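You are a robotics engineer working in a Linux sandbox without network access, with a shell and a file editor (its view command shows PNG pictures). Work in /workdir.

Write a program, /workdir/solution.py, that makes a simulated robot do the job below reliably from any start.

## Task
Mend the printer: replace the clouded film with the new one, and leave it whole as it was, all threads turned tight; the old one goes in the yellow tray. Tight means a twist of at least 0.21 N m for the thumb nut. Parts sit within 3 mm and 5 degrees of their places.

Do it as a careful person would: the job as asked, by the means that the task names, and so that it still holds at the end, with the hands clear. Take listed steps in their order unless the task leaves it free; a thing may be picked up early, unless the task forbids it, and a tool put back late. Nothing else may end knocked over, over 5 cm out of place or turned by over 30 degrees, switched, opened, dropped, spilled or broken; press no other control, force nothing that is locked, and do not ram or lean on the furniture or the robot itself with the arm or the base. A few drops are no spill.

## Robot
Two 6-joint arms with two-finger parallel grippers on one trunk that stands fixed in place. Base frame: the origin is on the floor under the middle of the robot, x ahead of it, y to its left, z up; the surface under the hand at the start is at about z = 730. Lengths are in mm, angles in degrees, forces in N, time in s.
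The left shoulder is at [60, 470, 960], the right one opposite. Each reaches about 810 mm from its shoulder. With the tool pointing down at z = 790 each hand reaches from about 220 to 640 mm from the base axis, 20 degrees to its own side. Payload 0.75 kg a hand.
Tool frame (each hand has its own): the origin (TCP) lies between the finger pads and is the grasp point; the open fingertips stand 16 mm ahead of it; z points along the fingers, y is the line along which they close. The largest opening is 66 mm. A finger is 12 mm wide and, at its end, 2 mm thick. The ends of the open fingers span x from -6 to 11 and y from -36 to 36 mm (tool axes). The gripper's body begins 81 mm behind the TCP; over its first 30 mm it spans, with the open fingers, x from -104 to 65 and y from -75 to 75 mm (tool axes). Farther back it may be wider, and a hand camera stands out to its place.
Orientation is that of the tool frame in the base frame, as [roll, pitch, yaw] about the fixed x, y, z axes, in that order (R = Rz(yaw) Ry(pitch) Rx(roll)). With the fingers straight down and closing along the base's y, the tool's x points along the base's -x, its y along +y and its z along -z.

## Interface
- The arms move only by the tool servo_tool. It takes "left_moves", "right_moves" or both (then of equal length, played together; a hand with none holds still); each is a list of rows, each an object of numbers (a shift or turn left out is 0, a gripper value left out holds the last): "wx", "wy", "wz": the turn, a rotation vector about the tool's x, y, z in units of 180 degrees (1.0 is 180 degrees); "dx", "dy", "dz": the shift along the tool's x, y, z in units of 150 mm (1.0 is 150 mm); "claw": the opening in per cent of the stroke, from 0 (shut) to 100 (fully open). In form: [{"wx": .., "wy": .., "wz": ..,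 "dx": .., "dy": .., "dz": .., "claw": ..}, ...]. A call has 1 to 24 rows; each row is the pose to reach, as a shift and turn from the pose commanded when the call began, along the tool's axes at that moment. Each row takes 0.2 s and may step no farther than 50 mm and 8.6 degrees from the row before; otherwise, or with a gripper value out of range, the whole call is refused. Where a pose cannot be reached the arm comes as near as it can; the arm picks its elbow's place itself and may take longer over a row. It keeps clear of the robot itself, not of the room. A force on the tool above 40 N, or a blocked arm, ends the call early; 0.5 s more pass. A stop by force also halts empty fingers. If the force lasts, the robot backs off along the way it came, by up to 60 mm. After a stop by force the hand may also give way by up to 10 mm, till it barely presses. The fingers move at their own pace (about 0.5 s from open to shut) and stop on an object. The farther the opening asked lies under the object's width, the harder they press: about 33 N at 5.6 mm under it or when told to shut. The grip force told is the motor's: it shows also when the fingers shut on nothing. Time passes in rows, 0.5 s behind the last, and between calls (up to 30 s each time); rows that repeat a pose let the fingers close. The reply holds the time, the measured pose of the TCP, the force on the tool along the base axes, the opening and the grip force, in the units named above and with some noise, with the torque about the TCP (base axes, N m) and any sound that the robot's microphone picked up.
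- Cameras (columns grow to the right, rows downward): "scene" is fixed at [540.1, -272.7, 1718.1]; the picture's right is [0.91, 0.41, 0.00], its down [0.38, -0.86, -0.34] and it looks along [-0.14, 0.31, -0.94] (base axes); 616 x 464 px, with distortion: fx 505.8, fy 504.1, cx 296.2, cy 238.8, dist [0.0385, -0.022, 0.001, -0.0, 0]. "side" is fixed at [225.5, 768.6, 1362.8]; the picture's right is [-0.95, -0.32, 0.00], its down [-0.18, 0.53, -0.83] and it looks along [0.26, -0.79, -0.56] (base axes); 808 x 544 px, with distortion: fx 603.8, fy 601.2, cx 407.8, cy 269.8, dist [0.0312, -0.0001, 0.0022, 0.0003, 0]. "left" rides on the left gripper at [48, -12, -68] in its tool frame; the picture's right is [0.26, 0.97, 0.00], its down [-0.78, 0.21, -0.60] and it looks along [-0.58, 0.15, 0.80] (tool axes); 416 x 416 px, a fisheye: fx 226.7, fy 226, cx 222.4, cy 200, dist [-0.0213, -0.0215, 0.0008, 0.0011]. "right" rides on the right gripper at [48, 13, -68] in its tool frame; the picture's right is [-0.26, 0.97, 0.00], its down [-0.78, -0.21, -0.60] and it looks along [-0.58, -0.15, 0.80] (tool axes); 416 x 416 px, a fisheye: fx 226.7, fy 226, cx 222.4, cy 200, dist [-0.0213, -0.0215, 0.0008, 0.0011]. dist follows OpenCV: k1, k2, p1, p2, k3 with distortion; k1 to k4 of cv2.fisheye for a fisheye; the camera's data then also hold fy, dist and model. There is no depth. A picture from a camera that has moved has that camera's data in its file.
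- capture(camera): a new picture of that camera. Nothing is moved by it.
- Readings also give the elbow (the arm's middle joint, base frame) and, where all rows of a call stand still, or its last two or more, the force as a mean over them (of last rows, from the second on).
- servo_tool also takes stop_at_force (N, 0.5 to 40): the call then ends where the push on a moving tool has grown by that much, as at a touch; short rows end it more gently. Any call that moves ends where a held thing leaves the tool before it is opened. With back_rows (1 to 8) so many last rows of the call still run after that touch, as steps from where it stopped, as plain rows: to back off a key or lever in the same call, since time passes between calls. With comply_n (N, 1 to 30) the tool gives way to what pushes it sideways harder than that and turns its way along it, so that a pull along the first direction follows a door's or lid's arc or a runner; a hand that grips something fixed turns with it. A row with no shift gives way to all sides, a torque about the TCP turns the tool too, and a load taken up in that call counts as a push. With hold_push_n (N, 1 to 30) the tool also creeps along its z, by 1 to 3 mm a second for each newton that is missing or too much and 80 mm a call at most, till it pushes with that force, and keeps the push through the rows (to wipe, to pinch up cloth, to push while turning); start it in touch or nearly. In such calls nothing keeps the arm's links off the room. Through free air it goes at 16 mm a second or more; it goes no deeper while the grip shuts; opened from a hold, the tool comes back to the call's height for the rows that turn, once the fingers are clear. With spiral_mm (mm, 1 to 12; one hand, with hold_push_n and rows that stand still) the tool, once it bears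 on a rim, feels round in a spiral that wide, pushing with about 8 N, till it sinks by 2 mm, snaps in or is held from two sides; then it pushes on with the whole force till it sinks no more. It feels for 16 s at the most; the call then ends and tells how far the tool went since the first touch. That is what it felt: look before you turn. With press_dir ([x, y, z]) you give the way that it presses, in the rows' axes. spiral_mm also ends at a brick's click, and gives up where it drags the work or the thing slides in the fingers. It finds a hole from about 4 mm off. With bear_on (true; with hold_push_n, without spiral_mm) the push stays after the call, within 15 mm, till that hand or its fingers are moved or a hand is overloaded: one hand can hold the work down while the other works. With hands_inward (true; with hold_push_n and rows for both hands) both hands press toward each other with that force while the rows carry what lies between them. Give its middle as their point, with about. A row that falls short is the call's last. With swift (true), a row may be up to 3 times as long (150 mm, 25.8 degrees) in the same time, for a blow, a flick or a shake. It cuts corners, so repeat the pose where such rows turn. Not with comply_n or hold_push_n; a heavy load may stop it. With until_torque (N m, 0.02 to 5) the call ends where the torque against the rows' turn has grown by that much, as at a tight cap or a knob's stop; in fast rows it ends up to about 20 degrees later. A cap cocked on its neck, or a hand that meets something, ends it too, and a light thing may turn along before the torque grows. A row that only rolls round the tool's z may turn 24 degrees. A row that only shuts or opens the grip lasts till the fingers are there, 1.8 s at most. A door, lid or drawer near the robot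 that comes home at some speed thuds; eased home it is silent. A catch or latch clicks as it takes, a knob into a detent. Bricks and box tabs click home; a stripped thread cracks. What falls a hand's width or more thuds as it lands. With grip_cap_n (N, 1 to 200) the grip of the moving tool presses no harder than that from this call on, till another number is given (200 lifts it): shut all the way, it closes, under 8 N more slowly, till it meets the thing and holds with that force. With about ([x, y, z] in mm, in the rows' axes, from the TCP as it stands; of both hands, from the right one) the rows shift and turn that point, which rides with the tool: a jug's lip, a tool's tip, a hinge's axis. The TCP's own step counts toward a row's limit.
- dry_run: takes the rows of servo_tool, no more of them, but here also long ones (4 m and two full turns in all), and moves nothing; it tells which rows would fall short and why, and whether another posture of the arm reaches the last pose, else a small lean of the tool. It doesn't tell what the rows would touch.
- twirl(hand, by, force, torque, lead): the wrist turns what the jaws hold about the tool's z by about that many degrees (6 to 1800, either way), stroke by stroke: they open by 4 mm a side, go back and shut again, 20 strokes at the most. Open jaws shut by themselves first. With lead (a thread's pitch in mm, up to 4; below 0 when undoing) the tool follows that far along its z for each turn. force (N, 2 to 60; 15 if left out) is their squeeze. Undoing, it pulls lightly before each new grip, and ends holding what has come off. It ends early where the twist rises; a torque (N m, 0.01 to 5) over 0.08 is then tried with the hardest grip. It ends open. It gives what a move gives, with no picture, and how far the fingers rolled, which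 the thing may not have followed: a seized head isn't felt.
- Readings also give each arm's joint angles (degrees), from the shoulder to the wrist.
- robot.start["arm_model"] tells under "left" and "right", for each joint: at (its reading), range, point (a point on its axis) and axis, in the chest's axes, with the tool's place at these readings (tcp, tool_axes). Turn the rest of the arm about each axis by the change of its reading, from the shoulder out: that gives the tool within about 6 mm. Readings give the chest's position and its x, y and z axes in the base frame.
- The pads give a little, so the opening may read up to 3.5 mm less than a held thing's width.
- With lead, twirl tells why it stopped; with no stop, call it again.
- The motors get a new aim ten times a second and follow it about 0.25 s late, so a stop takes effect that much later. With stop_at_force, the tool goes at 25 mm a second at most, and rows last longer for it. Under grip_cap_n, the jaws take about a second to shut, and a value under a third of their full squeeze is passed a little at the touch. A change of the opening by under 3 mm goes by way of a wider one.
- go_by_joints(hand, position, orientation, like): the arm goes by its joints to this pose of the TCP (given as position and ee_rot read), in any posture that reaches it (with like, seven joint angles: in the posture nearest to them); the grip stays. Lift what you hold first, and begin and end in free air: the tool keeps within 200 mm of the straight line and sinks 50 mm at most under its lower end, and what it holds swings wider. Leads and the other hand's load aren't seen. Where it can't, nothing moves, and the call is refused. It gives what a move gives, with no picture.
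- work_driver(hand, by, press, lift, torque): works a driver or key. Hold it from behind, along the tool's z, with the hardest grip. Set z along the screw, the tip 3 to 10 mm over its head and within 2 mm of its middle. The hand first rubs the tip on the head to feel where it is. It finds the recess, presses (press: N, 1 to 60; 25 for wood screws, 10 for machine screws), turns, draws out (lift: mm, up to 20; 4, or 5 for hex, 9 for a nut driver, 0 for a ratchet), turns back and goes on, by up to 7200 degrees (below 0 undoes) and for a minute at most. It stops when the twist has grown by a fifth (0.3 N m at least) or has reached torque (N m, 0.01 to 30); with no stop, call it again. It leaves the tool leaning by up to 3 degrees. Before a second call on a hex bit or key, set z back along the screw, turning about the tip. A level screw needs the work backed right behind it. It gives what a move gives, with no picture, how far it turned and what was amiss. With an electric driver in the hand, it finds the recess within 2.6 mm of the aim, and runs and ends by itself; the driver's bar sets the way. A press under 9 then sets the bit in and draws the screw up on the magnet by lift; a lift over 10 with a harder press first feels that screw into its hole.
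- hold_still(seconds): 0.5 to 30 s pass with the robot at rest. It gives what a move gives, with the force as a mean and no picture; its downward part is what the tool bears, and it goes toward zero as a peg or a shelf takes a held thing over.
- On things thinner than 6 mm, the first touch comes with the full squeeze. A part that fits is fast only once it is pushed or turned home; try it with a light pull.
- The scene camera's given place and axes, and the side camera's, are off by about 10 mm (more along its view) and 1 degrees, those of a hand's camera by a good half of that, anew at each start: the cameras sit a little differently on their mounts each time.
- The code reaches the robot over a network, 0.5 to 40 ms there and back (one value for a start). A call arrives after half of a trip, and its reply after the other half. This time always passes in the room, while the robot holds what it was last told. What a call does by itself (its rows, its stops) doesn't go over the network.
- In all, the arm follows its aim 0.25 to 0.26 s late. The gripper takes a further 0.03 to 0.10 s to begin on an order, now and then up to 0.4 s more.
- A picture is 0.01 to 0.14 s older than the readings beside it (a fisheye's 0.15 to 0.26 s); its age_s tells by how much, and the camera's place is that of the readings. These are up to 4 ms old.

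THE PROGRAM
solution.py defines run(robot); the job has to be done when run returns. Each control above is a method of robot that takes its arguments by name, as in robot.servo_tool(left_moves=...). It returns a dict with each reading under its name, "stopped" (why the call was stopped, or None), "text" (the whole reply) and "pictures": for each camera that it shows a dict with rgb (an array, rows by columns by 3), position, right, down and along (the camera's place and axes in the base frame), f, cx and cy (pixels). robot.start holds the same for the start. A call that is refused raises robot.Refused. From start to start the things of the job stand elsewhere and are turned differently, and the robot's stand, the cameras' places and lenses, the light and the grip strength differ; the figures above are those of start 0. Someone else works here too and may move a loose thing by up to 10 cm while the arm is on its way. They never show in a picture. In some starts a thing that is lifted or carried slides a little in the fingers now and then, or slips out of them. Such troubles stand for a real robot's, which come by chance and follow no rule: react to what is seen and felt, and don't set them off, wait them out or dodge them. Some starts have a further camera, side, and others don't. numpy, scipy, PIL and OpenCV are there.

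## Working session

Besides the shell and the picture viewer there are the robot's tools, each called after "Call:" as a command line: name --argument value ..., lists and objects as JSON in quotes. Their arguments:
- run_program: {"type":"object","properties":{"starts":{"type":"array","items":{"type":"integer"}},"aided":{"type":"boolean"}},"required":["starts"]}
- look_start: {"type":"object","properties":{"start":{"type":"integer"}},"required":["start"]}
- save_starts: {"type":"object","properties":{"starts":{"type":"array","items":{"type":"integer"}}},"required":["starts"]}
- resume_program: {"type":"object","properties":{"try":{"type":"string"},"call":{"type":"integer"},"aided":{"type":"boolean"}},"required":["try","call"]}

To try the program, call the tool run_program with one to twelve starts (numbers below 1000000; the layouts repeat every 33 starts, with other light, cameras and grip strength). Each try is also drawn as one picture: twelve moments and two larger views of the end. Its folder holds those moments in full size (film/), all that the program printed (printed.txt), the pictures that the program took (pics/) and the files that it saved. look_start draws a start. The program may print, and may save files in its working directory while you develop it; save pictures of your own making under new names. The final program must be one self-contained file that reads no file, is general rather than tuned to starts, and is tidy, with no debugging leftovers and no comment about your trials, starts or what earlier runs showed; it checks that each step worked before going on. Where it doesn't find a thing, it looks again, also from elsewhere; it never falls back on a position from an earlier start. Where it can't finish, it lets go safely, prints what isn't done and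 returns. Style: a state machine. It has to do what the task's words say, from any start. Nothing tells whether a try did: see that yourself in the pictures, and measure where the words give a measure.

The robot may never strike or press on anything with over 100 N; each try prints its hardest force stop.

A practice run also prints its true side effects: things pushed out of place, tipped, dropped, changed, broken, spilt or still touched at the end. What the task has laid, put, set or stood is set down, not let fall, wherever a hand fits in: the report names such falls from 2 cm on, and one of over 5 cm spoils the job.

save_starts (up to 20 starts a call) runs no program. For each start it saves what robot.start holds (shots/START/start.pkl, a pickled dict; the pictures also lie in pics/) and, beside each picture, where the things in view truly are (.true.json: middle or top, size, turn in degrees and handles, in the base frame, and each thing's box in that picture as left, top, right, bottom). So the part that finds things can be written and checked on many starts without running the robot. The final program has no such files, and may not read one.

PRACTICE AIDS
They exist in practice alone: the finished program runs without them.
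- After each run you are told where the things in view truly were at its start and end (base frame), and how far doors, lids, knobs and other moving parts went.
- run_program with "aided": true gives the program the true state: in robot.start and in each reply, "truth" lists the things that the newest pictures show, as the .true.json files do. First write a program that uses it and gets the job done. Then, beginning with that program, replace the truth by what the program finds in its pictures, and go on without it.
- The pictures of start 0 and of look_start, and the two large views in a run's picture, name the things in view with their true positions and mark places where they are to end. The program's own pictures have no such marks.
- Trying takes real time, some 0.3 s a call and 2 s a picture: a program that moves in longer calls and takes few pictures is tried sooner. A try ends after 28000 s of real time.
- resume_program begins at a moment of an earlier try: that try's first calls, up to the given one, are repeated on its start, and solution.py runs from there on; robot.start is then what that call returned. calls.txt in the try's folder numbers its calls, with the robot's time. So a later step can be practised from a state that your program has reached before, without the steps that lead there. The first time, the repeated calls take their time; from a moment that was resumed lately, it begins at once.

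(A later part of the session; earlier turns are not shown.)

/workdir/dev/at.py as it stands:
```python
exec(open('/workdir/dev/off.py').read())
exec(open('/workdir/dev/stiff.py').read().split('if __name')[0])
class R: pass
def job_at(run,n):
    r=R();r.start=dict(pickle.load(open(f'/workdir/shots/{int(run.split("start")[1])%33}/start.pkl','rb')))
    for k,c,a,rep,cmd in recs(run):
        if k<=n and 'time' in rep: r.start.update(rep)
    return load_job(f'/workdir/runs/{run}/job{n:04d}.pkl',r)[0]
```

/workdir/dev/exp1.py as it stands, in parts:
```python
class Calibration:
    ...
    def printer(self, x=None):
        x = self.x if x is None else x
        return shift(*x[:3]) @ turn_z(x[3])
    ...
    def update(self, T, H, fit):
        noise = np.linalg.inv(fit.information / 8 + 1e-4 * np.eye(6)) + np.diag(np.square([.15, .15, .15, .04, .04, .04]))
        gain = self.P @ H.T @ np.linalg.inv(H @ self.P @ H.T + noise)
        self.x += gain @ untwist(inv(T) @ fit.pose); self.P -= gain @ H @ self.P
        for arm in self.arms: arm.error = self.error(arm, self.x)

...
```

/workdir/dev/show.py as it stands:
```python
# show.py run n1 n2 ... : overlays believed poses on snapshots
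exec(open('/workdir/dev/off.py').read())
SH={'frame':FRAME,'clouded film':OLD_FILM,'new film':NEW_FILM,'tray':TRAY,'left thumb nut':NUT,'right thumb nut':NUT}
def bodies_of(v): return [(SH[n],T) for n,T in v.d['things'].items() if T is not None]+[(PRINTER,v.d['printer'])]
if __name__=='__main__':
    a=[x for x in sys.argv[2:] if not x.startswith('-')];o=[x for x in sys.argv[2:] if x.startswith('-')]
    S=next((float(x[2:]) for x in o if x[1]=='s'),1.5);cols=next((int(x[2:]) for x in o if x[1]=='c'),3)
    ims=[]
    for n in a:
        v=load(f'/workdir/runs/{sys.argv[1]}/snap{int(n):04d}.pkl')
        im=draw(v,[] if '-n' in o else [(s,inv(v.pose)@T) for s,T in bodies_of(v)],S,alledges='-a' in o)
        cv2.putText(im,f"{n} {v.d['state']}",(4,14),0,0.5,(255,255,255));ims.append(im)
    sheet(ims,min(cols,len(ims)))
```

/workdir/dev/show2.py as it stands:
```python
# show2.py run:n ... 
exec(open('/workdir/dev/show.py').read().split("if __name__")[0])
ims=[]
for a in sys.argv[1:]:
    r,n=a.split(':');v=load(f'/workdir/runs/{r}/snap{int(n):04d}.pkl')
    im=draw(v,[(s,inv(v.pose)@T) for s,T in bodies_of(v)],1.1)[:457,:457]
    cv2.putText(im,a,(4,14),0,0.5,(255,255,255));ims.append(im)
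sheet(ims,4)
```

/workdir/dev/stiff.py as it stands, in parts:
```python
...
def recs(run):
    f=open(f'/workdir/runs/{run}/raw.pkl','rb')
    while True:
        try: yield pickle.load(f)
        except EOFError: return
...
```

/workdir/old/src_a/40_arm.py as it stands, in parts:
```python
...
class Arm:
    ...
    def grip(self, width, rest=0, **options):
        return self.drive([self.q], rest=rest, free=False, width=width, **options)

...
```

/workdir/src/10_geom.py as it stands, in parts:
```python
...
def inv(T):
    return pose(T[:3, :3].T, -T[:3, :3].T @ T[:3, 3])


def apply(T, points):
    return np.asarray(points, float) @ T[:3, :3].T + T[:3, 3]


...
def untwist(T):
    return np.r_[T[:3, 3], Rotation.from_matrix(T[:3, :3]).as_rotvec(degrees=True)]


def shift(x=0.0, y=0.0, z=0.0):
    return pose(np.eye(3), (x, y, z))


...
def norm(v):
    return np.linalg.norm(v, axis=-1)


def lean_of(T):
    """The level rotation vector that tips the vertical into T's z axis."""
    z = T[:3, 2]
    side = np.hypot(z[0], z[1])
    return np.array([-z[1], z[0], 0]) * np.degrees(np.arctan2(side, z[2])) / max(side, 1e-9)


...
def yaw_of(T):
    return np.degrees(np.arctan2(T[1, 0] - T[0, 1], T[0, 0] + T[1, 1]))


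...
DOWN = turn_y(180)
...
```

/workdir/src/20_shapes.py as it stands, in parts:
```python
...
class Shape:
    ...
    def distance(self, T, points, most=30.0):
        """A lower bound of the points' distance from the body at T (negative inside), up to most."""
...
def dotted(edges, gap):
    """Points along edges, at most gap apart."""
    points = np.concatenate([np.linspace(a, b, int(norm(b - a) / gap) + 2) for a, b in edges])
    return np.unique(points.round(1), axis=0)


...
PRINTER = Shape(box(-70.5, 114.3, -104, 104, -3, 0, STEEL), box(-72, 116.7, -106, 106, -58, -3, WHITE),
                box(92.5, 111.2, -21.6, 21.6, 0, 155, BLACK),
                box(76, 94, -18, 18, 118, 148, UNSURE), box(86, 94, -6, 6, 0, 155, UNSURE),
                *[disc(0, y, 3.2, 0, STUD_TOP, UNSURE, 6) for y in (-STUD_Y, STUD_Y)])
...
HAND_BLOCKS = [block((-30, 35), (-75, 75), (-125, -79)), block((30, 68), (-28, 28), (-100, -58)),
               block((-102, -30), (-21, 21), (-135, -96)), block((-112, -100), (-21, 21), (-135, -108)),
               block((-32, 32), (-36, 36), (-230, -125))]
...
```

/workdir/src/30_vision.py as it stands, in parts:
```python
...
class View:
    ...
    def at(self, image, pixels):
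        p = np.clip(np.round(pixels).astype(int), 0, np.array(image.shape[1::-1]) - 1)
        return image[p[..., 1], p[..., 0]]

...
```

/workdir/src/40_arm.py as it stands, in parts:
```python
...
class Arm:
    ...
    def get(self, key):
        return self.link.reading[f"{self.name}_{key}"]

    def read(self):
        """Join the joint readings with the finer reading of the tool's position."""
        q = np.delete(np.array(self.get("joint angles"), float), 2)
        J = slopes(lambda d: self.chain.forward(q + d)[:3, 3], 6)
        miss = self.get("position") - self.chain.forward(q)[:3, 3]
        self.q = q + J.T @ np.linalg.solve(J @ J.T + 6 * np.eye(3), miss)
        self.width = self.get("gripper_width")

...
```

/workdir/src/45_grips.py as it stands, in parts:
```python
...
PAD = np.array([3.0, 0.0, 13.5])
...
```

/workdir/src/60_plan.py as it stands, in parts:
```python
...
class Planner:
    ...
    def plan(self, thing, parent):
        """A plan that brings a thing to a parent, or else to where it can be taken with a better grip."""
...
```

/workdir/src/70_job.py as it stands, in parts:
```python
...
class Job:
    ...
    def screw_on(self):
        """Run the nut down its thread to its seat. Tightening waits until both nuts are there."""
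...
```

```bash
cd /workdir && grep -h "slide\|seen\|settled\|plan\|TROUB\|measure" runs/03[4-6]_start*/log.txt | cut -c1-200
```

```text
[192 0s]   plan frame right yaw 90 lean 20 NoneType [ 555.   -150.    730.84] 0 tilts 0 0 tool 20
[202 346s]    settled 4 [-0.56  0.37 -0.83 -0.05  0.15  0.06]
[204 348s]    slide 6.0 lag 4.7 [-0.48 -1.09] [-0.33  0.24 -0.03] [1.0, 4.1, -8.5]
[205 350s]    slide 12.0 lag 9.0 [-0.74 -1.06] [-0.47  0.29  0.14] [4.1, 6.3, -14.1]
[206 351s]    slide 18.0 lag 4.9 [ 0.4  -0.51] [-0.23 -0.01 -0.44] [7.1, 8.9, -9.7]
[207 353s]    slide 24.0 lag 6.6 [-0.72  0.17] [-0.03  0.19  0.06] [6.7, 9.2, -9.7]
[208 354s]    slide 30.0 lag 6.6 [-0.4  -0.76] [-0.24  0.03  0.06] [0.0, -0.8, -9.4]
[209 356s]    slide 36.0 lag 6.9 [-0.2   0.58] [-0.01  0.17  0.45] [-0.6, 0.9, -10.5]
[210 358s]    slide 42.0 lag 5.7 [0.81 0.04] [ 0.3  -0.17 -0.27] [13.6, 18.4, -6.3]
[211 359s]    slide 48.0 lag 7.5 [ 0.23 -1.02] [-0.37 -0.07 -0.39] [1.4, 0.2, -10.7]
[212 361s]    slide 54.0 lag 4.3 [-0.58  1.03] [ 0.17 -0.04  0.41] [-1.6, -0.3, -10.2]
[213 361s]   measure frame q 0.86 142 [-0.33  0.49 -0.79 -0.1   0.57 -0.07] 
[132 0s]   plan frame right yaw 90 lean 0 NoneType [ 537.   -210.    728.37] 0 tilts 0 0 tool 0
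[137 226s]    settled 0 [-0.73  0.27 -0.66 -0.04  0.2  -0.02]
[139 229s]    slide 6.0 lag 1.4 [-0.59 -0.78] [-0.47  0.22  0.06] [-3.0, -4.0, -10.0]
[140 230s]    slide 12.0 lag 5.1 [-0.8  -0.92] [0.03 0.02 0.09] [20.8, 29.5, -6.1]
[141 232s]    slide 18.0 lag 1.8 [-0.21 -0.53] [-0.28  0.08  0.04] [-2.0, -3.4, -8.9]
[142 233s]    slide 24.0 lag 3.0 [0.25 0.44] [-0.15  0.1  -0.19] [-2.0, -2.5, -10.5]
[143 234s]    slide 30.0 lag 6.9 [-0.32 -0.68] [-0.11  0.22  0.03] [16.7, 23.8, -6.8]
[144 236s]    slide 36.0 lag 0.4 [0.78 0.91] [ 0.24 -0.38  0.08] [20.7, 28.4, -3.4]
[145 237s]    slide 42.0 lag 4.2 [-0.16 -1.37] [-0.19  0.15  0.03] [-2.0, -1.6, -11.0]
[146 239s]    slide 48.0 lag 1.6 [0.33 0.6 ] [ 0.1   0.08 -0.05] [-2.5, -4.2, -10.8]
[147 240s]    slide 54.0 lag 0.0 [0.36 0.98] [-0.15 -0.1  -0.09] [12.5, 15.0, -5.0]
[148 240s]   measure frame q 0.98 231 [-0.67 -0.2  -0.99 -0.11  0.57  0.04] 
[134 0s]   plan frame right yaw 90 lean 0 NoneType [ 555.   -180.    729.25] -30 tilts 0 0 tool 0
[140 236s]    settled 1 [ 0.77 -0.06  0.94  0.07 -0.47 -0.17]
[142 239s]    slide 6.0 lag 2.8 [-0.3  -0.01] [-0.18  0.12  0.02] [10.9, 16.2, -9.2]
[143 240s]    slide 12.0 lag 3.6 [-1.72 -1.48] [-0.18  0.23  0.2 ] [15.7, 26.2, -9.0]
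[144 241s]    slide 18.0 lag 5.0 [-0.98 -1.44] [-0.3   0.18  0.1 ] [0.3, 2.6, -12.1]
[145 243s]    slide 24.0 lag 4.1 [-0.19 -0.05] [-0.47  0.15 -0.03] [-1.4, 0.0, -9.9]
[146 244s]    slide 30.0 lag 5.6 [-0.2  0.6] [0.1  0.15 0.02] [13.5, 22.1, -7.6]
[147 246s]    slide 36.0 lag 5.2 [-0.15 -1.18] [-0.15  0.2  -0.13] [2.3, 3.9, -10.5]
[148 248s]    slide 42.0 lag 2.9 [0.82 0.54] [ 0.24 -0.27 -0.  ] [7.3, 9.6, -8.2]
[149 249s]    slide 48.0 lag 4.4 [-0.46 -1.16] [-0.37  0.11  0.01] [0.9, 2.2, -11.3]
[150 250s]    slide 54.0 lag 4.2 [0.62 0.74] [-0.03 -0.1   0.01] [0.3, 0.4, -10.7]
[151 250s]   measure frame q 1.00 233 [ 0.8   0.45 -0.02  0.27  0.15 -0.03] 
```

```bash
cd /workdir && grep -n "TROUBLE\|DROP" runs/032_start208/log.txt | cut -c1-200; n=$(grep -n "TROUBLE.*blocked" runs/032_start208/log.txt | head -1 | cut -d: -f1); sed -n "$((n-70)),$((n+40))p" runs/032_start208/log.txt | cut -c1-210
```

```text
169:[189 273s] DROP left thumb nut off [-88.97  96.77  32.46]
170:[191 275s] TROUBLE test drop
234:[238 368s] DROP right thumb nut off [-125.71  -88.8    60.54]
236:[240 372s] TROUBLE test drop
428:[395 591s] DROP right thumb nut on [-130.85  -89.28   -9.75]
429:[397 593s] TROUBLE test drop
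476:[432 650s] TROUBLE stopped in row 10 (right hand): the arm was blocked (hand on something outside); the commanded pose is now the measured one
487:[440 661s] TROUBLE the printer is not where it was
498:[447 670s] TROUBLE the printer is not where it was
509:[454 680s] TROUBLE the printer is not where it was
520:[461 690s] TROUBLE the printer is not where it was
531:[468 700s] TROUBLE the printer is not where it was
542:[475 710s] TROUBLE the printer is not where it was
[380 563s]   offsets [ -0.61  -0.45 -36.28   0.18  -0.46 -35.14] lean [ 0.37 -0.36]
[384 568s]   look right q 0.76 123 [-0.58 -0.36 -0.01  0.05  0.35  0.14]
[384 568s]   search right frame q 0.95 191 [488.54 -79.02 795.01] -1 tilt 0 err [ 6.6 -4.1 -1. ] -1 tilt 0
[384 568s] STATE decide frame cpu 56
[385 568s]   search scene left thumb nut q 1.00 15 [401.52  20.14 728.94] 60 tilt 0 err [ 7.5 -3.9 -1.1] 13 tilt 0
[385 568s]   search scene right thumb nut q 1.00 14 [ 361.44 -167.72  728.39] 122 tilt 2 err [ 6.3 -4.1 -1.6] 3 tilt 0
[385 568s]   search scene clouded film q 1.00 152 [466.65 181.69 733.75] 89 tilt 1 err [ 8.4 -3.4 -0.4] -1 tilt 0
[385 568s]   search scene tray q 0.53 54 [465.39 169.13 729.62] 89 tilt 0 err [10.4 -5.9 -0.4] 89 tilt 0
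[385 568s] STATE pick right thumb nut cpu 58
[385 568s]   strokes right (0, np.float64(-132.11911023069084), np.float64(203.88088976930916))
[385 568s]   plan right thumb nut right yaw -135 lean 0 Printer [  0. -86.  32.] -24 tilts 2 0 tool 2
[385 568s]   route right 789 1 10 [30. 30.]
[387 574s]   look right q 0.98 48 [ 1.64 -1.09  0.51  0.21  0.03 -0.41]
[387 574s]   search right right thumb nut q 0.97 59 [ 360.11 -165.66  729.56] 120 tilt 2 err [ 4.8 -1.7 -0.4] 1 tilt 0
[389 580s]   look right q 1.00 38 [ 2.04 -0.62 -0.14  0.1   0.08 -0.28]
[389 580s]   search right right thumb nut q 0.99 74 [ 359.71 -165.62  729.32] 120 tilt 1 err [ 4.5 -1.6 -0.7] 1 tilt 0
[391 587s]    settled 1 [ 0.11  0.27 -0.89  0.03 -0.03  0.06]
[392 588s]   grip 26.2 32.9
[394 589s]   look right q 0.96 26 [ 1.93 -0.38 -0.3   0.18  0.07 -0.32]
[394 589s]   measure right thumb nut q 1.00 48 [-0.06  0.71 -0.11  0.76 -1.32 -0.06] err [ 4.5 -1.8 -1. ] 0 tilt 0
[394 589s] STATE mount right thumb nut cpu 67
[394 589s]   route right 789 1 34 [28. 20.]
[395 591s] DROP right thumb nut on [-130.85  -89.28   -9.75]
[397 593s] TROUBLE test drop
[397 593s] STATE recover right thumb nut cpu 67
[401 598s] STATE decide right thumb nut cpu 67
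[402 598s]   search scene left thumb nut q 1.00 15 [401.76  20.2  729.37] 60 tilt 0 err [ 7.8 -3.8 -0.6] 13 tilt 0
[402 598s]   search scene clouded film q 1.00 152 [466.65 181.69 733.75] 89 tilt 1 err [ 8.4 -3.4 -0.4] -1 tilt 0
[402 598s]   search scene tray q 0.53 54 [465.42 171.87 729.62] 88 tilt 0 err [10.4 -3.1 -0.4] 88 tilt 0
[402 598s] STATE find right thumb nut cpu 69
[402 598s]   route right 789 0 11 [16. 30.]
[404 603s]   search scene right thumb nut q 1.00 16 [ 359.23 -168.82  729.37] 150 tilt 0 err [ 5.2 -3.8 -0.6] -4 tilt 0
[404 603s]   route right 789 0 9 [30. 30.]
[406 607s]   look right q 0.96 256 [ 0.88  0.08 -0.5   0.12 -0.38 -0.11]
[406 607s]   search right right thumb nut q 1.00 44 [ 359.34 -166.74  728.88] 152 tilt 1 err [ 5.3 -2.  -1.1] -2 tilt 0
[406 607s] STATE decide right thumb nut cpu 71
[407 607s]   search scene left thumb nut q 1.00 13 [402.04  20.06 728.09] 65 tilt 1 err [ 7.8 -3.9 -1.9] -12 tilt 0
[407 607s]   search scene right thumb nut q 1.00 19 [ 359.48 -168.76  728.88] 152 tilt 1 err [ 5.4 -4.  -1.1] -2 tilt 0
[407 607s]   search scene clouded film q 1.00 152 [466.66 181.69 733.75] 89 tilt 1 err [ 8.4 -3.4 -0.4] -1 tilt 0
[407 607s]   search scene tray q 0.51 52 [465.36 171.21 729.62] 88 tilt 0 
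[407 607s] STATE pick right thumb nut cpu 74
[407 607s]   strokes right (0, np.float64(-132.20080645507494), np.float64(203.79919354492506))
[407 607s]   plan right thumb nut right yaw -165 lean 0 Printer [  0. -86.  32.] 6 tilts 1 0 tool 1
[407 607s]   route right 789 0 6 [30. 30.]
[409 614s]   look right q 0.96 46 [ 0.94 -0.28  0.02  0.18  0.05 -0.31]
[409 614s]   search right right thumb nut q 0.98 60 [ 358.6  -167.34  728.71] 164 tilt 1 err [ 4.5 -2.3 -1.3] 10 tilt 0
[411 620s]   look right q 0.97 75 [ 1.51  0.34  0.27  0.18 -0.1   0.01]
[411 620s]   search right right thumb nut q 0.99 73 [ 358.2 -167.4  729. ] 158 tilt 1 err [ 4.1 -2.4 -1. ] 4 tilt 0
[415 628s]    settled 3 [-0.35  0.18  0.15  0.25  0.05  0.12]
[416 629s]   grip 26.2 33.0
[418 631s]   look right q 0.93 43 [ 1.04 -0.76  0.24  0.15  0.03 -0.34]
[418 631s]   measure right thumb nut q 1.00 49 [ 1.11 -0.2  -0.31 -0.22 -0.87 -0.81] err [ 4.1 -2.2 -1.3] 3 tilt 0
[418 631s] STATE mount right thumb nut cpu 83
[418 631s]   route right 789 1 33 [30. 22.]
[421 639s]   look right q 0.74 223 [-2.41 -0.53 -1.46 -0.01  0.09  0.07]
[421 639s]   measure right thumb nut q 1.00 40 [ 0.71  0.22 -5.56  1.41 -4.57  0.14] err [ 4.8 -4.3  0.3] -1 tilt 5
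[426 643s]    settled 4 [-0.55 -0.35 -0.38 -0.09  0.19  0.06]
[427 643s]   look right q 0.64 219 [-0.88 -0.04 -0.44  0.48 -0.51 -0.23]
[427 643s]   measure right thumb nut q 1.00 40 [ 0.04 -0.04 -0.03 -0.06 -0.26  0.16] err [ 5.1 -4.5  0. ] -1 tilt 0
[427 643s]   offsets [-0.06 -0.42  6.76] lean [-0.18 -0.03]
[427 643s] STATE lower_on_studs right thumb nut cpu 83
[428 645s]    slide -4.3 lag 0.7 [ 0.11 -0.37] [6.0, 3.8, 6.0]
[429 645s]    slide -8.5 lag 1.4 [0.23 0.01] [3.3, 3.3, 6.5]
[430 647s]    slide -12.8 lag 2.6 [1.03 0.58] [6.8, 5.6, 11.9]
[431 647s]   look right q 0.64 224 [-0.18 -0.39 -0.28  0.39 -0.51 -0.11]
[431 647s]   measure right thumb nut q 1.00 39 [ 0.3   0.06  0.13  0.22 -0.47  0.15] err [ 4.8 -4.7 -0.2] -1 tilt 0
[431 647s]   offsets [ 1.13  0.72 -3.33] lean [ 0.18 -0.56]
[431 647s] STATE screw_on right thumb nut cpu 84
[431 647s]   strokes right (0, np.float64(-131.99018346101974), np.float64(204.00981653898026))
[432 650s]   reply servo_tool ['stopped in row 10 (right hand): the arm was blocked (hand on something outside); the commanded pose is now the measured one']
[432 650s] TROUBLE stopped in row 10 (right hand): the arm was blocked (hand on something outside); the commanded pose is now the measured one
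[432 650s] STATE recover right thumb nut cpu 84
[437 654s] STATE decide right thumb nut cpu 84
[438 654s]   search scene left thumb nut q 1.00 17 [401.66  20.2  729.18] 60 tilt 0 err [ 7.7 -3.8 -0.8] 13 tilt 0
[438 654s]   search scene clouded film q 1.00 152 [466.66 181.68 733.75] 89 tilt 1 err [ 8.4 -3.4 -0.4] -1 tilt 0
[438 654s]   search scene tray q 0.54 55 [465.32 169.5  729.62] 89 tilt 0 err [10.3 -5.5 -0.4] 89 tilt 0
[438 654s] STATE screw_on right thumb nut cpu 86
[438 654s]   strokes right (0, np.float64(-131.99018346101974), np.float64(204.00981653898026))
[438 654s]   route right 789 0 13 [30. 12.]
[440 661s]   look right q 0.12 38 [ 1.15 -1.76 -1.56 -0.24  0.05 -0.01]
[440 661s]   look right q 0.12 38 [ 1.16 -1.75 -1.59 -0.26  0.18  0.06]
[440 661s] TROUBLE the printer is not where it was
[440 661s] STATE recover right thumb nut cpu 88
[444 667s] STATE decide right thumb nut cpu 88
[445 667s]   search scene left thumb nut q 1.00 15 [402.06  20.03 728.09] 65 tilt 1 err [ 7.8 -3.9 -1.9] -12 tilt 0
[445 667s]   search scene clouded film q 1.00 152 [466.65 181.68 733.75] 89 tilt 1 err [ 8.4 -3.4 -0.4] -1 tilt 0
[445 667s]   search scene tray q 0.54 55 [465.41 169.08 729.62] 89 tilt 0 err [10.4 -5.9 -0.4] 89 tilt 0
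[445 667s] STATE screw_on right thumb nut cpu 90
[445 667s]   strokes right (0, np.float64(-131.99018346101974), np.float64(204.00981653898026))
[445 667s]   route right 789 0 1 [26. 12.]
[447 670s]   look right q 0.11 33 [ 4.04 -1.18  1.23  0.37  0.22 -2.24]
[447 670s]   look right q 0.11 32 [ 7.37 -1.78  1.6   0.27  0.12 -2.37]
[447 670s] TROUBLE the printer is not where it was
[447 670s] STATE recover right thumb nut cpu 92
[451 676s] STATE decide right thumb nut cpu 92
[452 676s]   search scene left thumb nut q 1.00 17 [401.65  20.18 729.18] 60 tilt 0 err [ 7.6 -3.8 -0.8] 13 tilt 0
[452 676s]   search scene clouded film q 1.00 152 [466.64 181.69 733.75] 89 tilt 1 err [ 8.4 -3.4 -0.4] -1 tilt 0
[452 676s]   search scene tray q 0.54 55 [465.33 169.19 729.62] 89 tilt 0 err [10.3 -5.8 -0.4] 89 tilt 0
[452 676s] STATE screw_on right thumb nut cpu 94
[452 676s]   strokes right (0, np.float64(-131.99018346101974), np.float64(204.00981653898026))
[452 676s]   route right 789 0 1 [22. 12.]
[454 680s]   look right q 0.11 33 [ 2.21 -1.19 -0.43  0.18 -0.1  -0.46]
[454 680s]   look right q 0.11 33 [ 2.28 -1.1  -0.28  0.28 -0.09 -0.57]
[454 680s] TROUBLE the printer is not where it was
[454 680s] STATE recover right thumb nut cpu 95
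[458 686s] STATE decide right thumb nut cpu 95
[459 686s]   search scene left thumb nut q 1.00 15 [402.06  20.03 728.09] 65 tilt 1 err [ 7.8 -3.9 -1.9] -12 tilt 0
[459 686s]   search scene clouded film q 1.00 152 [466.64 181.68 733.75] 89 tilt 1 err [ 8.4 -3.4 -0.4] -1 tilt 0
[459 686s]   search scene tray q 0.53 54 [465.32 170.85 729.63] 89 tilt 0 err [10.3 -4.2 -0.4] 89 tilt 0
[459 686s] STATE screw_on right thumb nut cpu 98
[459 686s]   strokes right (0, np.float64(-131.99018346101974), np.float64(204.00981653898026))
```

```bash
cd /workdir && export OMP_NUM_THREADS=1 OPENBLAS_NUM_THREADS=1; python3 dev/show2.py 032_start208:431 032_start208:438 032_start208:440 2>&1 | tail -3; cat > /tmp/a.py <<'E'
exec(open('/workdir/dev/at.py').read())
run='032_start208'
job=job_at(run,431); arm=job.link.arms[1]; P=job.world.printer.pose
for k,c,a,rep,cmd in recs(run):
    if k in (430,432,433):
        job.link.reading.update(rep); arm.read(); T=inv(P)@arm.pose
        print(k,T[:3,3],yaw_of(T@DOWN),lean_of(T@DOWN),arm.q,arm.get('contact_force'),arm.get('torque'))
        print('  clear',[round(PRINTER.distance(shift(),apply(T,dotted([(h[i],h[i|b]) for i in range(8) for b in (1,2,4) if not i&b],4))),1) for h in HAND_BLOCKS])
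E
python3 /tmp/a.py; grep -h "strokes" runs/02[1-9]_*/log.txt runs/03[0-2]_*/log.txt | sed 's/np.float64//g' | awk '{gsub(/[(),]/," "); print $4,$5,int(($7-$6)/30)*30}' | sort | uniq -c
```

```text
430 [  2.62 -84.66  68.16] -158.31703525955248 [-2.01  5.07  0.  ] [  36.11   45.43   58.69    0.2    81.68 -166.5 ] [6.8, 5.6, 11.9] [-0.36, 0.45, -0.03]
  clear [np.float64(39.9), np.float64(12.3), np.float64(87.7), 30.0, 30.0]
432 [  0.03 -72.77  65.11] 33.07881926131558 [-2.25  3.14  0.  ] [37.76 45.6  58.88 -1.01 79.88  4.  ] [11.6, 9.6, 4.6] [0.11, -0.03, -0.03]
  clear [np.float64(42.2), np.float64(82.9), np.float64(-1.0), np.float64(10.3), 30.0]
433 [ -0.27 -72.8   65.29] 34.44404917076864 [-2.36  3.15  0.  ] [37.81 45.59 58.87 -1.1  79.98  2.7 ] [-13.0, -10.1, -13.9] [0.27, -0.42, -0.04]
  clear [np.float64(42.8), np.float64(83.1), np.float64(-0.9), np.float64(10.3), 30.0]
    208 left 0 330
      9 left 10 150
      4 left 20 120
      4 left 20 150
     26 left 30 120
     15 left 30 90
    330 right 0 330
      2 right 10 150
      6 right 20 120
      8 right 20 150
     10 right 30 120
```

View /workdir/tmp/m.png

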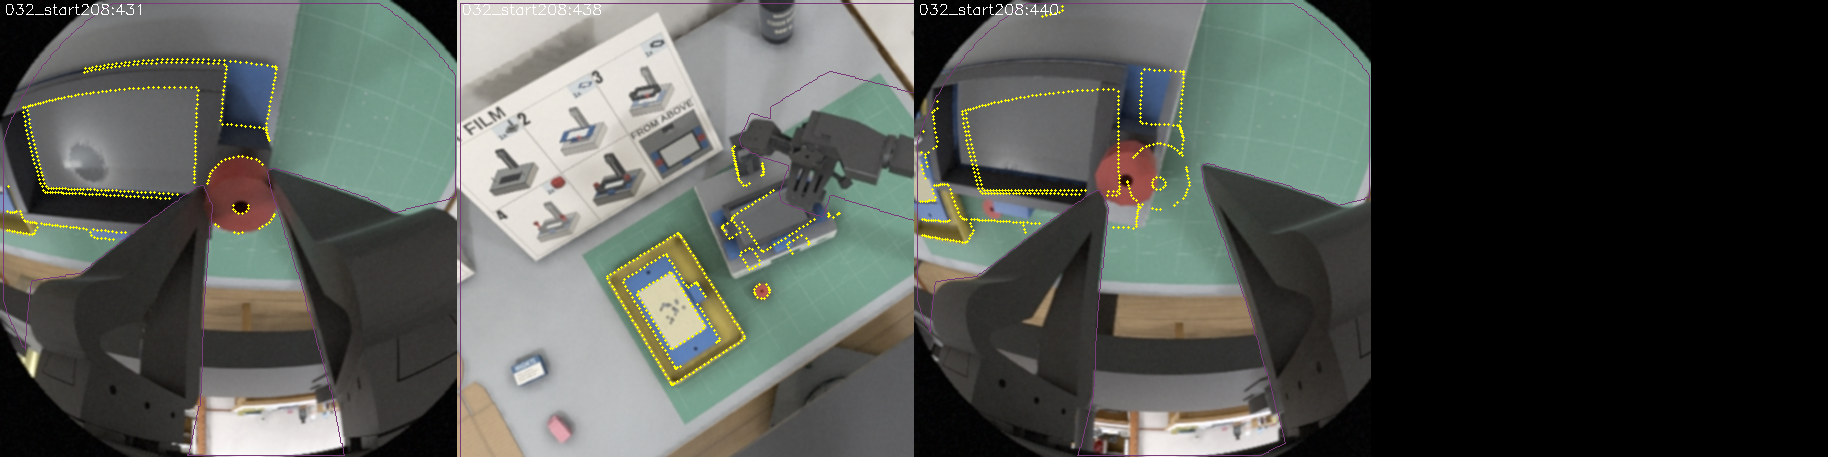

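```bash
cd /workdir && cat > /tmp/a.py <<'E'
exec(open('/workdir/dev/at.py').read())
import re,glob
for f in sorted(glob.glob('/workdir/runs/0[23]*/log.txt')):
    run=f.split('/')[-2]
    if int(run[:3])<21: continue
    t=open(f).read(); out=[]
    for m in re.finditer(r'STATE lower_on_studs \w+ thumb nut(?:(?!STATE).)*\[(\d+) \d+s\] STATE screw_on(?:(?!STATE).)*?(turned[^\n]*|TROUBLE)(?:(?!STATE).)*?(started [^\n]*|STATE)',t,re.S):
        try: job=job_at(run,int(m[1]))
        except Exception as e: out.append('x'); continue
        arm=job.arm; nut=job.thing; L=inv(arm.pose)@nut.pose; L0=inv(job.plan.grip.tool)
        d=untwist(shift(*-PAD)@L@inv(L0)@shift(*PAD))
        if abs(d[4])>2.5 or norm(d[:3])>3: print(run,m[1],nut.name,d.round(1),'|',m[2][:100],m[3])
        out.append('.')
    print(run,''.join(out),file=sys.stderr) if 'x' in out else None
E
export OMP_NUM_THREADS=1 OPENBLAS_NUM_THREADS=1; python3 /tmp/a.py 2>&1 | cut -c1-230 | grep -v "^0.* x" ; grep -c "STATE lower_on_studs .* nut" runs/02[1-9]*/log.txt runs/03*/log.txt | awk -F: '{s+=$2} END {print s}'
```

```text
021_start109 479 left thumb nut [ 0.9  0.  -0.  -1.1  3.4  0.6] | turned -117 to 2043 z 37.9 [-24.4, 20.1, 8.9] [-0.17, -0.27, 0.18] 26.2 [ 6.71  1.7  -4.77] -102.7 STATE
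021_start123 606 left thumb nut [ 1.2 -0.   3.2 -0.4  1.1 -0.1] | turned -333 to 1827 z 38.1 [1.6, -1.9, 11.2] [0.35, 0.06, 0.03] 26.2 [-0.56  0.56 -3.13] -209.2 STATE
021_start126 347 right thumb nut [-0.2  0.1 -0.3 -0.8  2.6  0.8] | turned -333 to 1827 z 37.7 [0.0, -0.4, 7.2] [0.0, 0.28, -0.01] 26.0 [ 0.13 -0.33  0.58] -131.5 STATE
022_start135 331 right thumb nut [ 0.2 -0.1 -0.9  0.   2.5 -2.1] | turned -331 to 1829 z 37.6 [0.3, 0.2, 12.4] [0.15, 0.28, 0.01] 26.2 [ 0.   -0.19  1.45] -119.0 started [-1.1  -0.17  6.07]
022_start136 476 left thumb nut [ 0.4 -0.  -0.4  0.5  2.7 -0.1] | turned -333 to 1827 z 37.6 [-8.1, 6.3, 8.9] [0.02, -0.3, 0.04] 26.2 [-0.27  0.    1.38] -211.6 started [ 0.85 -0.68  5.47]
022_start139 377 right thumb nut [-0.7  0.1 -1.9  0.1 -2.6  0.6] | turned -153 to 2007 z 38.6 [-15.3, -26.8, 0.8] [0.45, -0.19, 0.24] 26.2 [1.36 0.64 1.93] -27.5 started [-0.94  0.58  5.71]
022_start139 606 left thumb nut [ 0.9  0.   3.1 -0.2  1.7 -0.4] | turned -333 to 1827 z 38.1 [2.2, -0.4, 14.1] [0.22, 0.21, 0.1] 26.2 [-0.13  0.1  -1.7 ] -204.9 started [ 1.22 -0.79  5.5 ]
022_start143 418 left thumb nut [1.2 0.  0.3 0.1 2.9 0.2] | turned -333 to 1827 z 37.9 [-0.7, 1.1, 11.3] [0.13, 0.02, 0.08] 26.2 [-0.83  0.21  0.75] -217.2 started [-0.28 -0.71  5.65]
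023_start184 340 left thumb nut [-0.5 -0.   2.1  0.6  3.8 -0.5] | turned -326 to 1834 z 37.4 [-3.0, 3.4, 7.5] [0.23, -0.03, 0.01] 26.2 [ 1.19  0.09 -0.72] -213.0 started [ 0.33 -0.2   5.68]
023_start193 332 left thumb nut [ 0.5 -0.  -0.5 -0.4  2.8  0.4] | turned -333 to 1827 z 37.7 [1.2, -2.1, 10.0] [0.47, 0.13, 0.02] 26.1 [-0.33 -0.01  1.73] -222.3 started [0.36 0.17 5.38]
023_start195 309 right thumb nut [ 1.  -0.   1.1 -0.5  6.1  0.1] | turned -333 to 1827 z 39.1 [7.8, -10.8, 12.9] [0.15, 0.35, -0.02] 26.2 [-0.97  0.12  0.59] -223.1 started [ 0.73 -1.73  5.82]
023_start197 339 right thumb nut [-0.1  0.   1.5 -0.5  2.6 -0.1] | turned -327 to 1833 z 37.3 [-11.8, -8.5, 8.1] [0.08, 0.17, 0.01] 26.3 [0.4  0.24 0.32] -121.4 started [-0.65 -0.55  5.13]
029_start600 337 left thumb nut [ 0.   0.1  1.6 -0.5  4.6 -0.1] | turned -333 to 1827 z 38.2 [-8.8, -12.9, 5.5] [-0.02, 0.23, 0.0] 26.3 [ 0.41 -0.14  0.64] -114.8 started [ 0.06 -0.    6.09]
029_start606 287 right thumb nut [-0.4  0.   0.2 -1.1  2.8  0.5] | turned -328 to 1832 z 37.7 [2.4, 2.6, 8.5] [0.02, -0.07, -0.01] 26.2 [0.4  0.04 1.35] -123.6 started [ 0.15 -0.65  5.6 ]
029_start610 411 left thumb nut [-0.3 -0.   0.  -0.5  3.1 -0.1] | turned -141 to 2019 z 38.1 [-14.5, 14.0, 5.2] [-0.31, -0.39, 0.15] 26.3 [ 0.6  -0.42 -0.5 ] -120.8 started [-0.56  0.19  6.33]
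030_start200 458 left thumb nut [ -4.9  -0.1  -1.4   0.4 -14.4   0.9] | turned -328 to 1832 z 38.2 [1.3, 3.1, 8.6] [0.35, 0.3, -0.03] 26.3 [ 1.73 -0.92  7.18] -221.7 started [0.03 0.96 5.66]
032_start208 431 right thumb nut [ 0.1  0.   5.7 -0.   6.   0.4] | TROUBLE STATE
116
```

```bash
cd /workdir && cat src/30_vision.py
```

```text
# ---------------------------------------------------------------------------
# Pictures
# ---------------------------------------------------------------------------

MAT_BRIGHTNESS = 135
# Hue and its tolerance, least saturation and least value.
COLOURS = {GREEN: (150, 28, 0.16, 48), CREAM: (55, 25, 0.11, 130), YELLOW: (52, 14, 0.42, 50),
           BLUE: (215, 22, 0.3, 35), RED: (3, 16, 0.36, 40)}
TELLING = (RED, BLUE, BLACK, CREAM, YELLOW)
CELL = 3.0
GRID = np.stack(np.meshgrid(np.arange(150, 780, CELL), np.arange(-660, 660, CELL), indexing="ij"), -1)

# CONTRAST[a, b] weighs red, green and blue so that material a comes out above b.
CONTRAST = np.zeros((UNSURE + 1, UNSURE + 1, 3), np.float32)
for _a, _others, _weights in [
        (RED, [OTHER, GREEN, BLUE, BLACK, CREAM, STEEL, WHITE, YELLOW], (1, -1, 0)),
        (BLUE, [OTHER, GREEN, BLACK, CREAM, STEEL, WHITE, YELLOW], (-0.4, -0.6, 1)),
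        (BLACK, [CREAM, STEEL, WHITE, YELLOW], (-1 / 3, -1 / 3, -1 / 3)),
        (BLACK, [OTHER], (0.8, -1.5, 0)),
        (BLACK, [GREEN], (1.3, -1.3, 0)),
        (HOLE, [BLACK], (-1 / 3, -1 / 3, -1 / 3)),
        (YELLOW, [OTHER, GREEN, STEEL, WHITE], (1, 0, -1))]:
    CONTRAST[_a, _others], CONTRAST[_others, _a] = _weights, np.negative(_weights)


def sample(image, pixels):
    p = pixels.astype(np.float32)
    return cv2.remap(image, p[..., 0], p[..., 1], cv2.INTER_LINEAR)


def smoothed(rgb):
    return cv2.GaussianBlur(np.asarray(rgb, np.float32), (0, 0), 0.7) + 0.5


def tint_of(image, guess=None):
    """A picture's colour cast, from what is grey in it; without a guess, most of it has to be grey."""
    tint, unclipped = np.ones(3, np.float32) if guess is None else guess, image.max(2) < 240
    for most in (1.0, 0.3, 0.12)[guess is not None:]:
        _, saturation, value = cv2.split(cv2.cvtColor(image / tint, cv2.COLOR_RGB2HSV))
        grey = image[(saturation < most) & (value > 30) & unclipped]
        if len(grey) > 500:
            tint = np.median(grey / grey[:, 1:2], axis=0)
    return tint


class View:
    """One picture: its lens, its colours sorted into materials, and the camera's pose."""

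    def __init__(self, picture, tint):
        self.focal = np.array([picture["f"], picture.get("fy", picture["f"])])
        self.centre = np.array([picture["cx"], picture["cy"]])
        self.dist = np.array(picture.get("dist", np.zeros(5)))
        self.fisheye = picture.get("model") == "fisheye"
        axes = np.array([picture[k] for k in ("right", "down", "along")]).T
        self.pose = pose(Rotation.from_matrix(axes).as_matrix(), picture["position"])
        self.image = self.balanced(smoothed(picture["rgb"]), tint)
        self.labels = self.labelled(self.image)
        self.over_mat = cv2.blur(np.float32(self.labels == GREEN), (21, 21)) > 0.1
        rows, columns = self.labels.shape
        self.pixels = np.stack(np.meshgrid(np.arange(columns), np.arange(rows)), -1)
        self.hide([])

    @staticmethod
    def balanced(image, tint):
        """The picture without its colour cast, and with its brightness set by the green mat."""
        image = image / tint_of(image, tint)
        mat = image[View.labelled(image) == GREEN, 1]
        return image * np.float32(MAT_BRIGHTNESS / np.percentile(mat, 70)) if len(mat) > 500 else image

    @staticmethod
    def labelled(image):
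        hue, saturation, value = cv2.split(cv2.cvtColor(image, cv2.COLOR_RGB2HSV))
        labels = np.where(value < 80, BLACK, OTHER).astype(np.uint8)
        for material, (middle, span, least_saturation, least_value) in COLOURS.items():
            labels[(np.abs(wrap(hue - middle)) < span) & (saturation > least_saturation) & (value > least_value)] = material
        return labels

    def covered(self, hulls):
        """The pixels that convex bodies (base frame) cover."""
        mask = np.zeros(self.labels.shape, np.uint8)
        mix = np.linspace(0, 1, 6)[:, None, None, None]
        for hull in hulls:
            corners = apply(inv(self.pose), hull)
            points = (corners[:, None] * mix + corners[None] * (1 - mix)).reshape(-1, 3)
            points = points[points[:, 2] > (0.05 if self.fisheye else 0.6) * norm(points)]
            if len(points):
                cv2.fillConvexPoly(mask, cv2.convexHull(np.round(self.project(points)).astype(np.int32)), 1)
        return mask > 0

    def hide(self, hulls):
        """Rule out convex bodies; self.free is each pixel's distance to what is ruled out."""
        seen = np.zeros(self.labels.shape, np.uint8)
        seen[2:-2, 2:-2] = 1
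        if self.fisheye:
            seen[norm(self.pixels - self.centre) > 1.025 * self.focal[0]] = 0
        seen[self.covered(hulls)] = 0
        self.free = cv2.distanceTransform(seen, cv2.DIST_L2, 3)

    def from_above(self, image, height):
        """What an image of this view shows on a level plane, cell by cell of the grid."""
        return self.at(image, self.project(apply(inv(self.pose), np.dstack([GRID, np.full(GRID.shape[:2], height)]))))

    def stretch(self, radius):
        k, s = self.dist, radius * radius
        return 1 + s * (k[0] + s * (k[1] + (s * (k[2] + s * k[3]) if self.fisheye else 0)))

    def project(self, points):
        side = np.hypot(points[..., 0], points[..., 1]) + 1e-9
        radius = np.arctan2(side, points[..., 2])
        radius = np.minimum(radius, 1.6) if self.fisheye else np.tan(np.minimum(radius, 1.0))
        return points[..., :2] * (radius * self.stretch(radius) / side)[..., None] * self.focal + self.centre

    def rays(self, pixels):
        xy = (pixels - self.centre) / self.focal
        radius = side = norm(xy) + 1e-9
        for _ in range(8):
            radius = np.minimum(side / self.stretch(radius), 1.6)
        angle = radius if self.fisheye else np.arctan(radius)
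        return np.concatenate([xy * (np.sin(angle) / side)[..., None], np.cos(angle)[..., None]], -1)

    def at(self, image, pixels):
        p = np.clip(np.round(pixels).astype(int), 0, np.array(image.shape[1::-1]) - 1)
        return image[p[..., 1], p[..., 0]]

    def across(self, points, directions):
        """Pixels of points on edges, and the unit normals of those edges in the picture."""
        pixels = self.project(points)
        along = self.project(points + directions * 1e-4) - pixels
        along /= norm(along)[:, None] + 1e-12
        return pixels, np.c_[along[:, 1], -along[:, 0]]

    def find_edges(self, pixels, normals, weights, reach):
        """Where the weighted colour drops, within reach along each normal; and whether it does."""
        t = np.arange(-reach - 3, reach + 3.1, 0.5)
        line = pixels[:, None] + normals[:, None] * t[:, None]
        colour = sample(self.image, line)
        value, light = (colour * weights[:, None]).sum(2), colour.mean(2)
        drop = (value[:, :-4] - value[:, 4:]) * (sample(self.free, line)[:, 2:-2] > 2)
        share = drop / (np.maximum(light[:, :-4], light[:, 4:]) + 15)
        t = t[2:-2]
        peak = (drop[:, 4:-4] >= drop[:, 3:-5]) & (drop[:, 4:-4] > drop[:, 5:-3])
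        score = peak * share[:, 4:-4] * np.exp(-0.5 * (t[4:-4] / reach) ** 2)
        row, best = np.arange(len(pixels)), score.argmax(1) + 4
        near = best[:, None] + np.arange(-4, 5)
        mass = np.maximum(drop[row[:, None], near] - 0.5 * drop[row, best][:, None], 1e-6)
        found = pixels + normals * ((mass * t[near]).sum(1) / mass.sum(1))[:, None]
        return found, (score.max(1) > 0) & (share[row, best] > 0.08)


def cast(bodies, rays):
    depth, material = np.full(len(rays), np.inf), np.zeros(len(rays), int)
    for shape, T in bodies:
        d, m = shape.cast(T, rays)
        material, depth = np.where(d < depth, m, material), np.minimum(d, depth)
    return depth, material


def visible_edges(view, shape, T, bodies, gap=4):
    """Points of a shape's edges where the picture should change from one material to another."""
    ends = apply(T, shape.edges)
    length = norm(ends[:, 1] - ends[:, 0]) * view.focal[0] / np.maximum(norm(ends.mean(1)), 40)
    count = np.round(length / gap + 0.3).astype(int)
    edge = np.repeat(np.arange(len(count)), count)
    part = (np.arange(len(edge)) - np.repeat(np.cumsum(count) - count, count) + 0.5) / count[edge]
    direction = ends[edge, 1] - ends[edge, 0]
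    points = ends[edge, 0] + direction * part[:, None]
    pixels, normals = view.across(points, direction)
    keep = (points[:, 2] > 5) & (view.at(view.free, pixels) > 4)
    points, pixels, normals = points[keep], pixels[keep], normals[keep]
    if not len(points):
        return points, pixels, normals, np.zeros((0, 3))
    beside = view.rays(pixels[:, None] + normals[:, None] * np.array([-2.5, -0.02, 0.02, 2.5])[:, None])
    depth, material = (a.reshape(-1, 4) for a in cast(bodies, beside.reshape(-1, 3)))
    material[(material == OTHER) & view.at(view.over_mat, pixels)[:, None]] = GREEN
    weights = CONTRAST[material[:, 1], material[:, 2]]
    keep = ((np.abs(depth[:, 1:3].min(1) - norm(points)) < 1 + 0.004 * norm(points)) & weights.any(1)
            & (material[:, 0] == material[:, 1]) & (material[:, 2] == material[:, 3]))
    return points[keep], pixels[keep], normals[keep], weights[keep]


def solve_pose(view, T, points, found, normals, scale, guess, belief):
    """Move T so that its points lie on the found edges; belief is the information on the guess."""
    for _ in range(4):
        seen = apply(T, points)
        pixels = view.project(seen)
        miss = ((pixels - found) * normals).sum(1)
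        rate = np.stack([((view.project(seen + 0.01 * axis) - pixels) * normals).sum(1) * 100
                         for axis in T[:3, :3].T], 1)
        J = np.c_[rate, np.radians(np.cross(points, rate))]
        weight = 1 / (1 + (miss / scale) ** 2) ** 2 / max(scale, 1.0) ** 2
        information = J.T @ (J * weight[:, None])
        pull = J.T @ (weight * miss) + belief @ untwist(inv(guess) @ T)
        T = T @ twist(-np.linalg.solve(information + belief, pull))
    return T, miss, information


def spread(sigmas, frame=np.eye(4)):
    """The information on a body's pose that may shift and turn by sigmas in a frame fixed to it."""
    J = slopes(lambda d: untwist(inv(frame) @ twist(d) @ frame), 6) / np.array(sigmas)[:, None]
    return J.T @ J


class Fit:
    """The pose (base frame) at which a group of shapes best matches the picture's edges."""

    def __init__(self, view, group, guess, belief, others, reach=6, start=None):
        camera = inv(view.pose)
        others = [(shape, camera @ T) for shape, T in others]
        T = camera @ (guess if start is None else start)
        self.pose, self.quality, self.count, self.expected = guess, 0.0, 0, 0
        for reach in [r for r in (20, 14, 9, 6, 4, 3, 2, 2) if r <= reach]:
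            bodies = [(shape, T @ place) for shape, place in group]
            lists = [visible_edges(view, *body, bodies + others) for body in bodies]
            points, pixels, normals, weights = (np.concatenate(a) for a in zip(*lists))
            if len(points) < 8:
                return
            found, ok = view.find_edges(pixels, normals, weights, reach)
            T, miss, self.information = solve_pose(view, T, apply(inv(T), points[ok]), found[ok], normals[ok],
                                                   reach / 2, camera @ guess, belief)
        self.pose, self.count, self.expected = view.pose @ T, int((np.abs(miss) < 1.2).sum()), len(points)
        self.quality = self.count / self.expected


def agreement(view, bodies, others, material):
    """Of the pixels where bodies should show a material, the share that does."""
    camera = inv(view.pose)
    pixels = view.pixels[view.covered([apply(T, h) for shape, T in bodies for h in shape.hulls]) & (view.free > 0)]
    pixels = pixels[::1 + len(pixels) // 1500]
    if not len(pixels):
        return 0.0
    own, other = (cast([(shape, camera @ T) for shape, T in group], view.rays(pixels)) for group in (bodies, others))
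    pixels = pixels[(own[1] == material) & (own[0] < other[0] + 3)]
    return (view.at(view.labels, pixels) == material).sum() / (len(pixels) + 5)


def propose(view, group, floor, period, hidden=False, area=True, count=3):
    """Level poses on a floor at which a group of shapes covers its own colours, the best first."""
    half, far = 42, 1e5
    line = np.arange(-half, half + 1) * CELL
    material = cast([(shape, shift(z=-far) @ T) for shape, T in group], block(line, line, [-far]) / far)[1]
    materials = [m for m in TELLING if (material == m).sum() > 10]
    yaws = np.arange(0.0, period, 6 if period > 30 else 30)
    scores = np.zeros((len(yaws), *GRID.shape[:2]), np.float32)
    for m in materials:
        inside = np.float32(material == m).reshape(len(line), -1)
        around = cv2.dilate(inside, np.ones((7, 7))) - inside
        kernel = (inside / inside.sum() - around / around.sum()) / len(materials)
        height = np.median([apply(T, hull)[:, 2].mean() for shape, T in group for hull in shape.hulls_of(m)])
        seen = view.from_above(np.where((view.free == 0) | hidden, UNSURE, view.labels), floor + height)
        seen = np.float32((seen == m) + 0.15 * (seen == UNSURE))
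        for score, yaw in zip(scores, yaws):
            turned = cv2.warpAffine(kernel, cv2.getRotationMatrix2D((half, half), yaw, 1), kernel.shape)
            score += cv2.filter2D(seen, -1, turned, borderType=cv2.BORDER_CONSTANT) * area
    for _ in range(count):
        k, i, j = np.unravel_index(scores.argmax(), scores.shape)
        if scores[k, i, j] < 0.2:
            return
        LOG['score'] = scores[k, i, j]  #DBG
        yield shift(*GRID[i, j], floor) @ turn_z(yaws[k])
        apart = np.abs((yaws - yaws[k] + period / 2) % period - period / 2)
        scores[apart < 45, max(i - 8, 0):i + 9, max(j - 8, 0):j + 9] = 0


def aim_roughly(view, bodies, span=9):
    """The turn about the camera (base frame) that best lays the bodies over their colours."""
    rays = view.rays(view.pixels[::4, ::4].reshape(-1, 2))
    material = cast([(shape, inv(view.pose) @ T) for shape, T in bodies], rays)[1]
    keep = np.flatnonzero(np.isin(material, TELLING))
    keep = keep[::1 + len(keep) // 1000]
    rays, material = rays[keep], material[keep]
    weight = 1 / np.sqrt(np.bincount(material, minlength=1)[material])

    def score(turn):
        pixels = view.project(apply(turn, rays))
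        return weight @ np.where(view.at(view.free, pixels) > 0, view.at(view.labels, pixels) == material, 0.4)

    angles = np.arange(-span, span + 1)
    best = max((leaned([a, b, c]) for a in angles for b in angles for c in (-8, -4, 0, 4, 8)), key=score)
    return view.pose @ best @ inv(view.pose)


def fit_mount(shots, nominal):
    """The camera's pose on the tool, from pictures (view, opening) of the fingers; and the fit's quality."""
    best = nominal, 0.0
    for ahead in (0, 12, -12):
        T = inv(nominal @ shift(z=ahead))
        for reach in (24, 24, 14, 8, 4, 3):
            lists = []
            for view, width in shots:
                for side in (-1, 1):
                    for (a, b), count, way in zip(FINGER_EDGES, (6, 30, 20), (-side, -side, side)):
                        points = (np.linspace(a, b, count) + (0, width / 2, 0)) * (1, side, 1)
                        pixels, normals = view.across(apply(T, points), T[:3, :3] @ ((b - a) * (1, side, 1)) * way)
                        dark = np.tile(CONTRAST[WHITE, BLACK], (count, 1))
                        lists.append((points, *view.find_edges(pixels, -normals, dark, reach), normals))
            points, found, ok, normals = (np.concatenate(a) for a in zip(*lists))
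            T, miss, _ = solve_pose(view, T, points[ok], found[ok], normals[ok], reach / 2,
                                    inv(nominal), spread((8, 8, 8, 0.8, 0.8, 0.8)))
        best = max(best, (inv(T), (np.abs(miss) < 0.8).sum() / len(ok)), key=lambda b: b[1])
        if best[1] > 0.9:
            break
    return best
```

```bash
cd /workdir && grep -h "TROUBLE" runs/02[1-9]*/log.txt | sed 's/\[[^]]*\] //' | cut -c1-90 | sort | uniq -c | sort -rn; ls runs/029_start600 | grep -v "job\|snap"; cat runs/029_start600/printed.txt
```

```text
     24 TROUBLE test drop
      9 TROUBLE the right thumb nut is not in sight
      7 TROUBLE there is no way to move the clouded film
      7 TROUBLE the clouded film sticks on the studs
      7 TROUBLE the clouded film is not in sight
      7 TROUBLE stopped in row 2 (right hand): the held thing left the tool; the commanded pose is
      3 TROUBLE the left thumb nut is not where it was
      3 TROUBLE the frame sticks on the studs
      3 TROUBLE stopped in row 8 (left hand): the force on the tool passed its limit at 40 N (the 
      2 TROUBLE the frame has moved
      2 TROUBLE stopped in row 9 (right hand): the held thing left the tool; the commanded pose is
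      2 TROUBLE stopped in row 4 (left hand): the force on the tool passed its limit at 40 N (the 
      2 TROUBLE stopped in row 1 (right hand): the held thing left the tool; the commanded pose is
      2 TROUBLE stopped in row 1 (left hand): the force on the tool passed its limit at 40 N (the 
      1 TROUBLE the right thumb nut has moved
      1 TROUBLE the right thumb nut does not get tight
      1 TROUBLE the new film has moved
      1 TROUBLE the new film does not show in its place
      1 TROUBLE the left thumb nut is not in sight
      1 TROUBLE the left thumb nut has moved
      1 TROUBLE the left thumb nut does not show on its stud
      1 TROUBLE the frame is not where it was set down
      1 TROUBLE the frame is not where it was
      1 TROUBLE the frame is not in sight
      1 TROUBLE the frame does not show in the hand
      1 TROUBLE the fingers shut to 0.0 mm, not on the clouded film
      1 TROUBLE the clouded film has moved
      1 TROUBLE stopped in row 6 (left hand): the force on the tool passed its limit at 40 N (the 
      1 TROUBLE stopped in row 3 (right hand): the held thing left the tool; the commanded pose is
      1 TROUBLE a pose lies beyond the right arm's reach
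calls.txt
film
film.png
log.txt
moves.pkl
pics
printed.txt
raw.pkl
solution.py
The new film is in, both thumb nuts are tight, and the clouded film lies in the tray.
```

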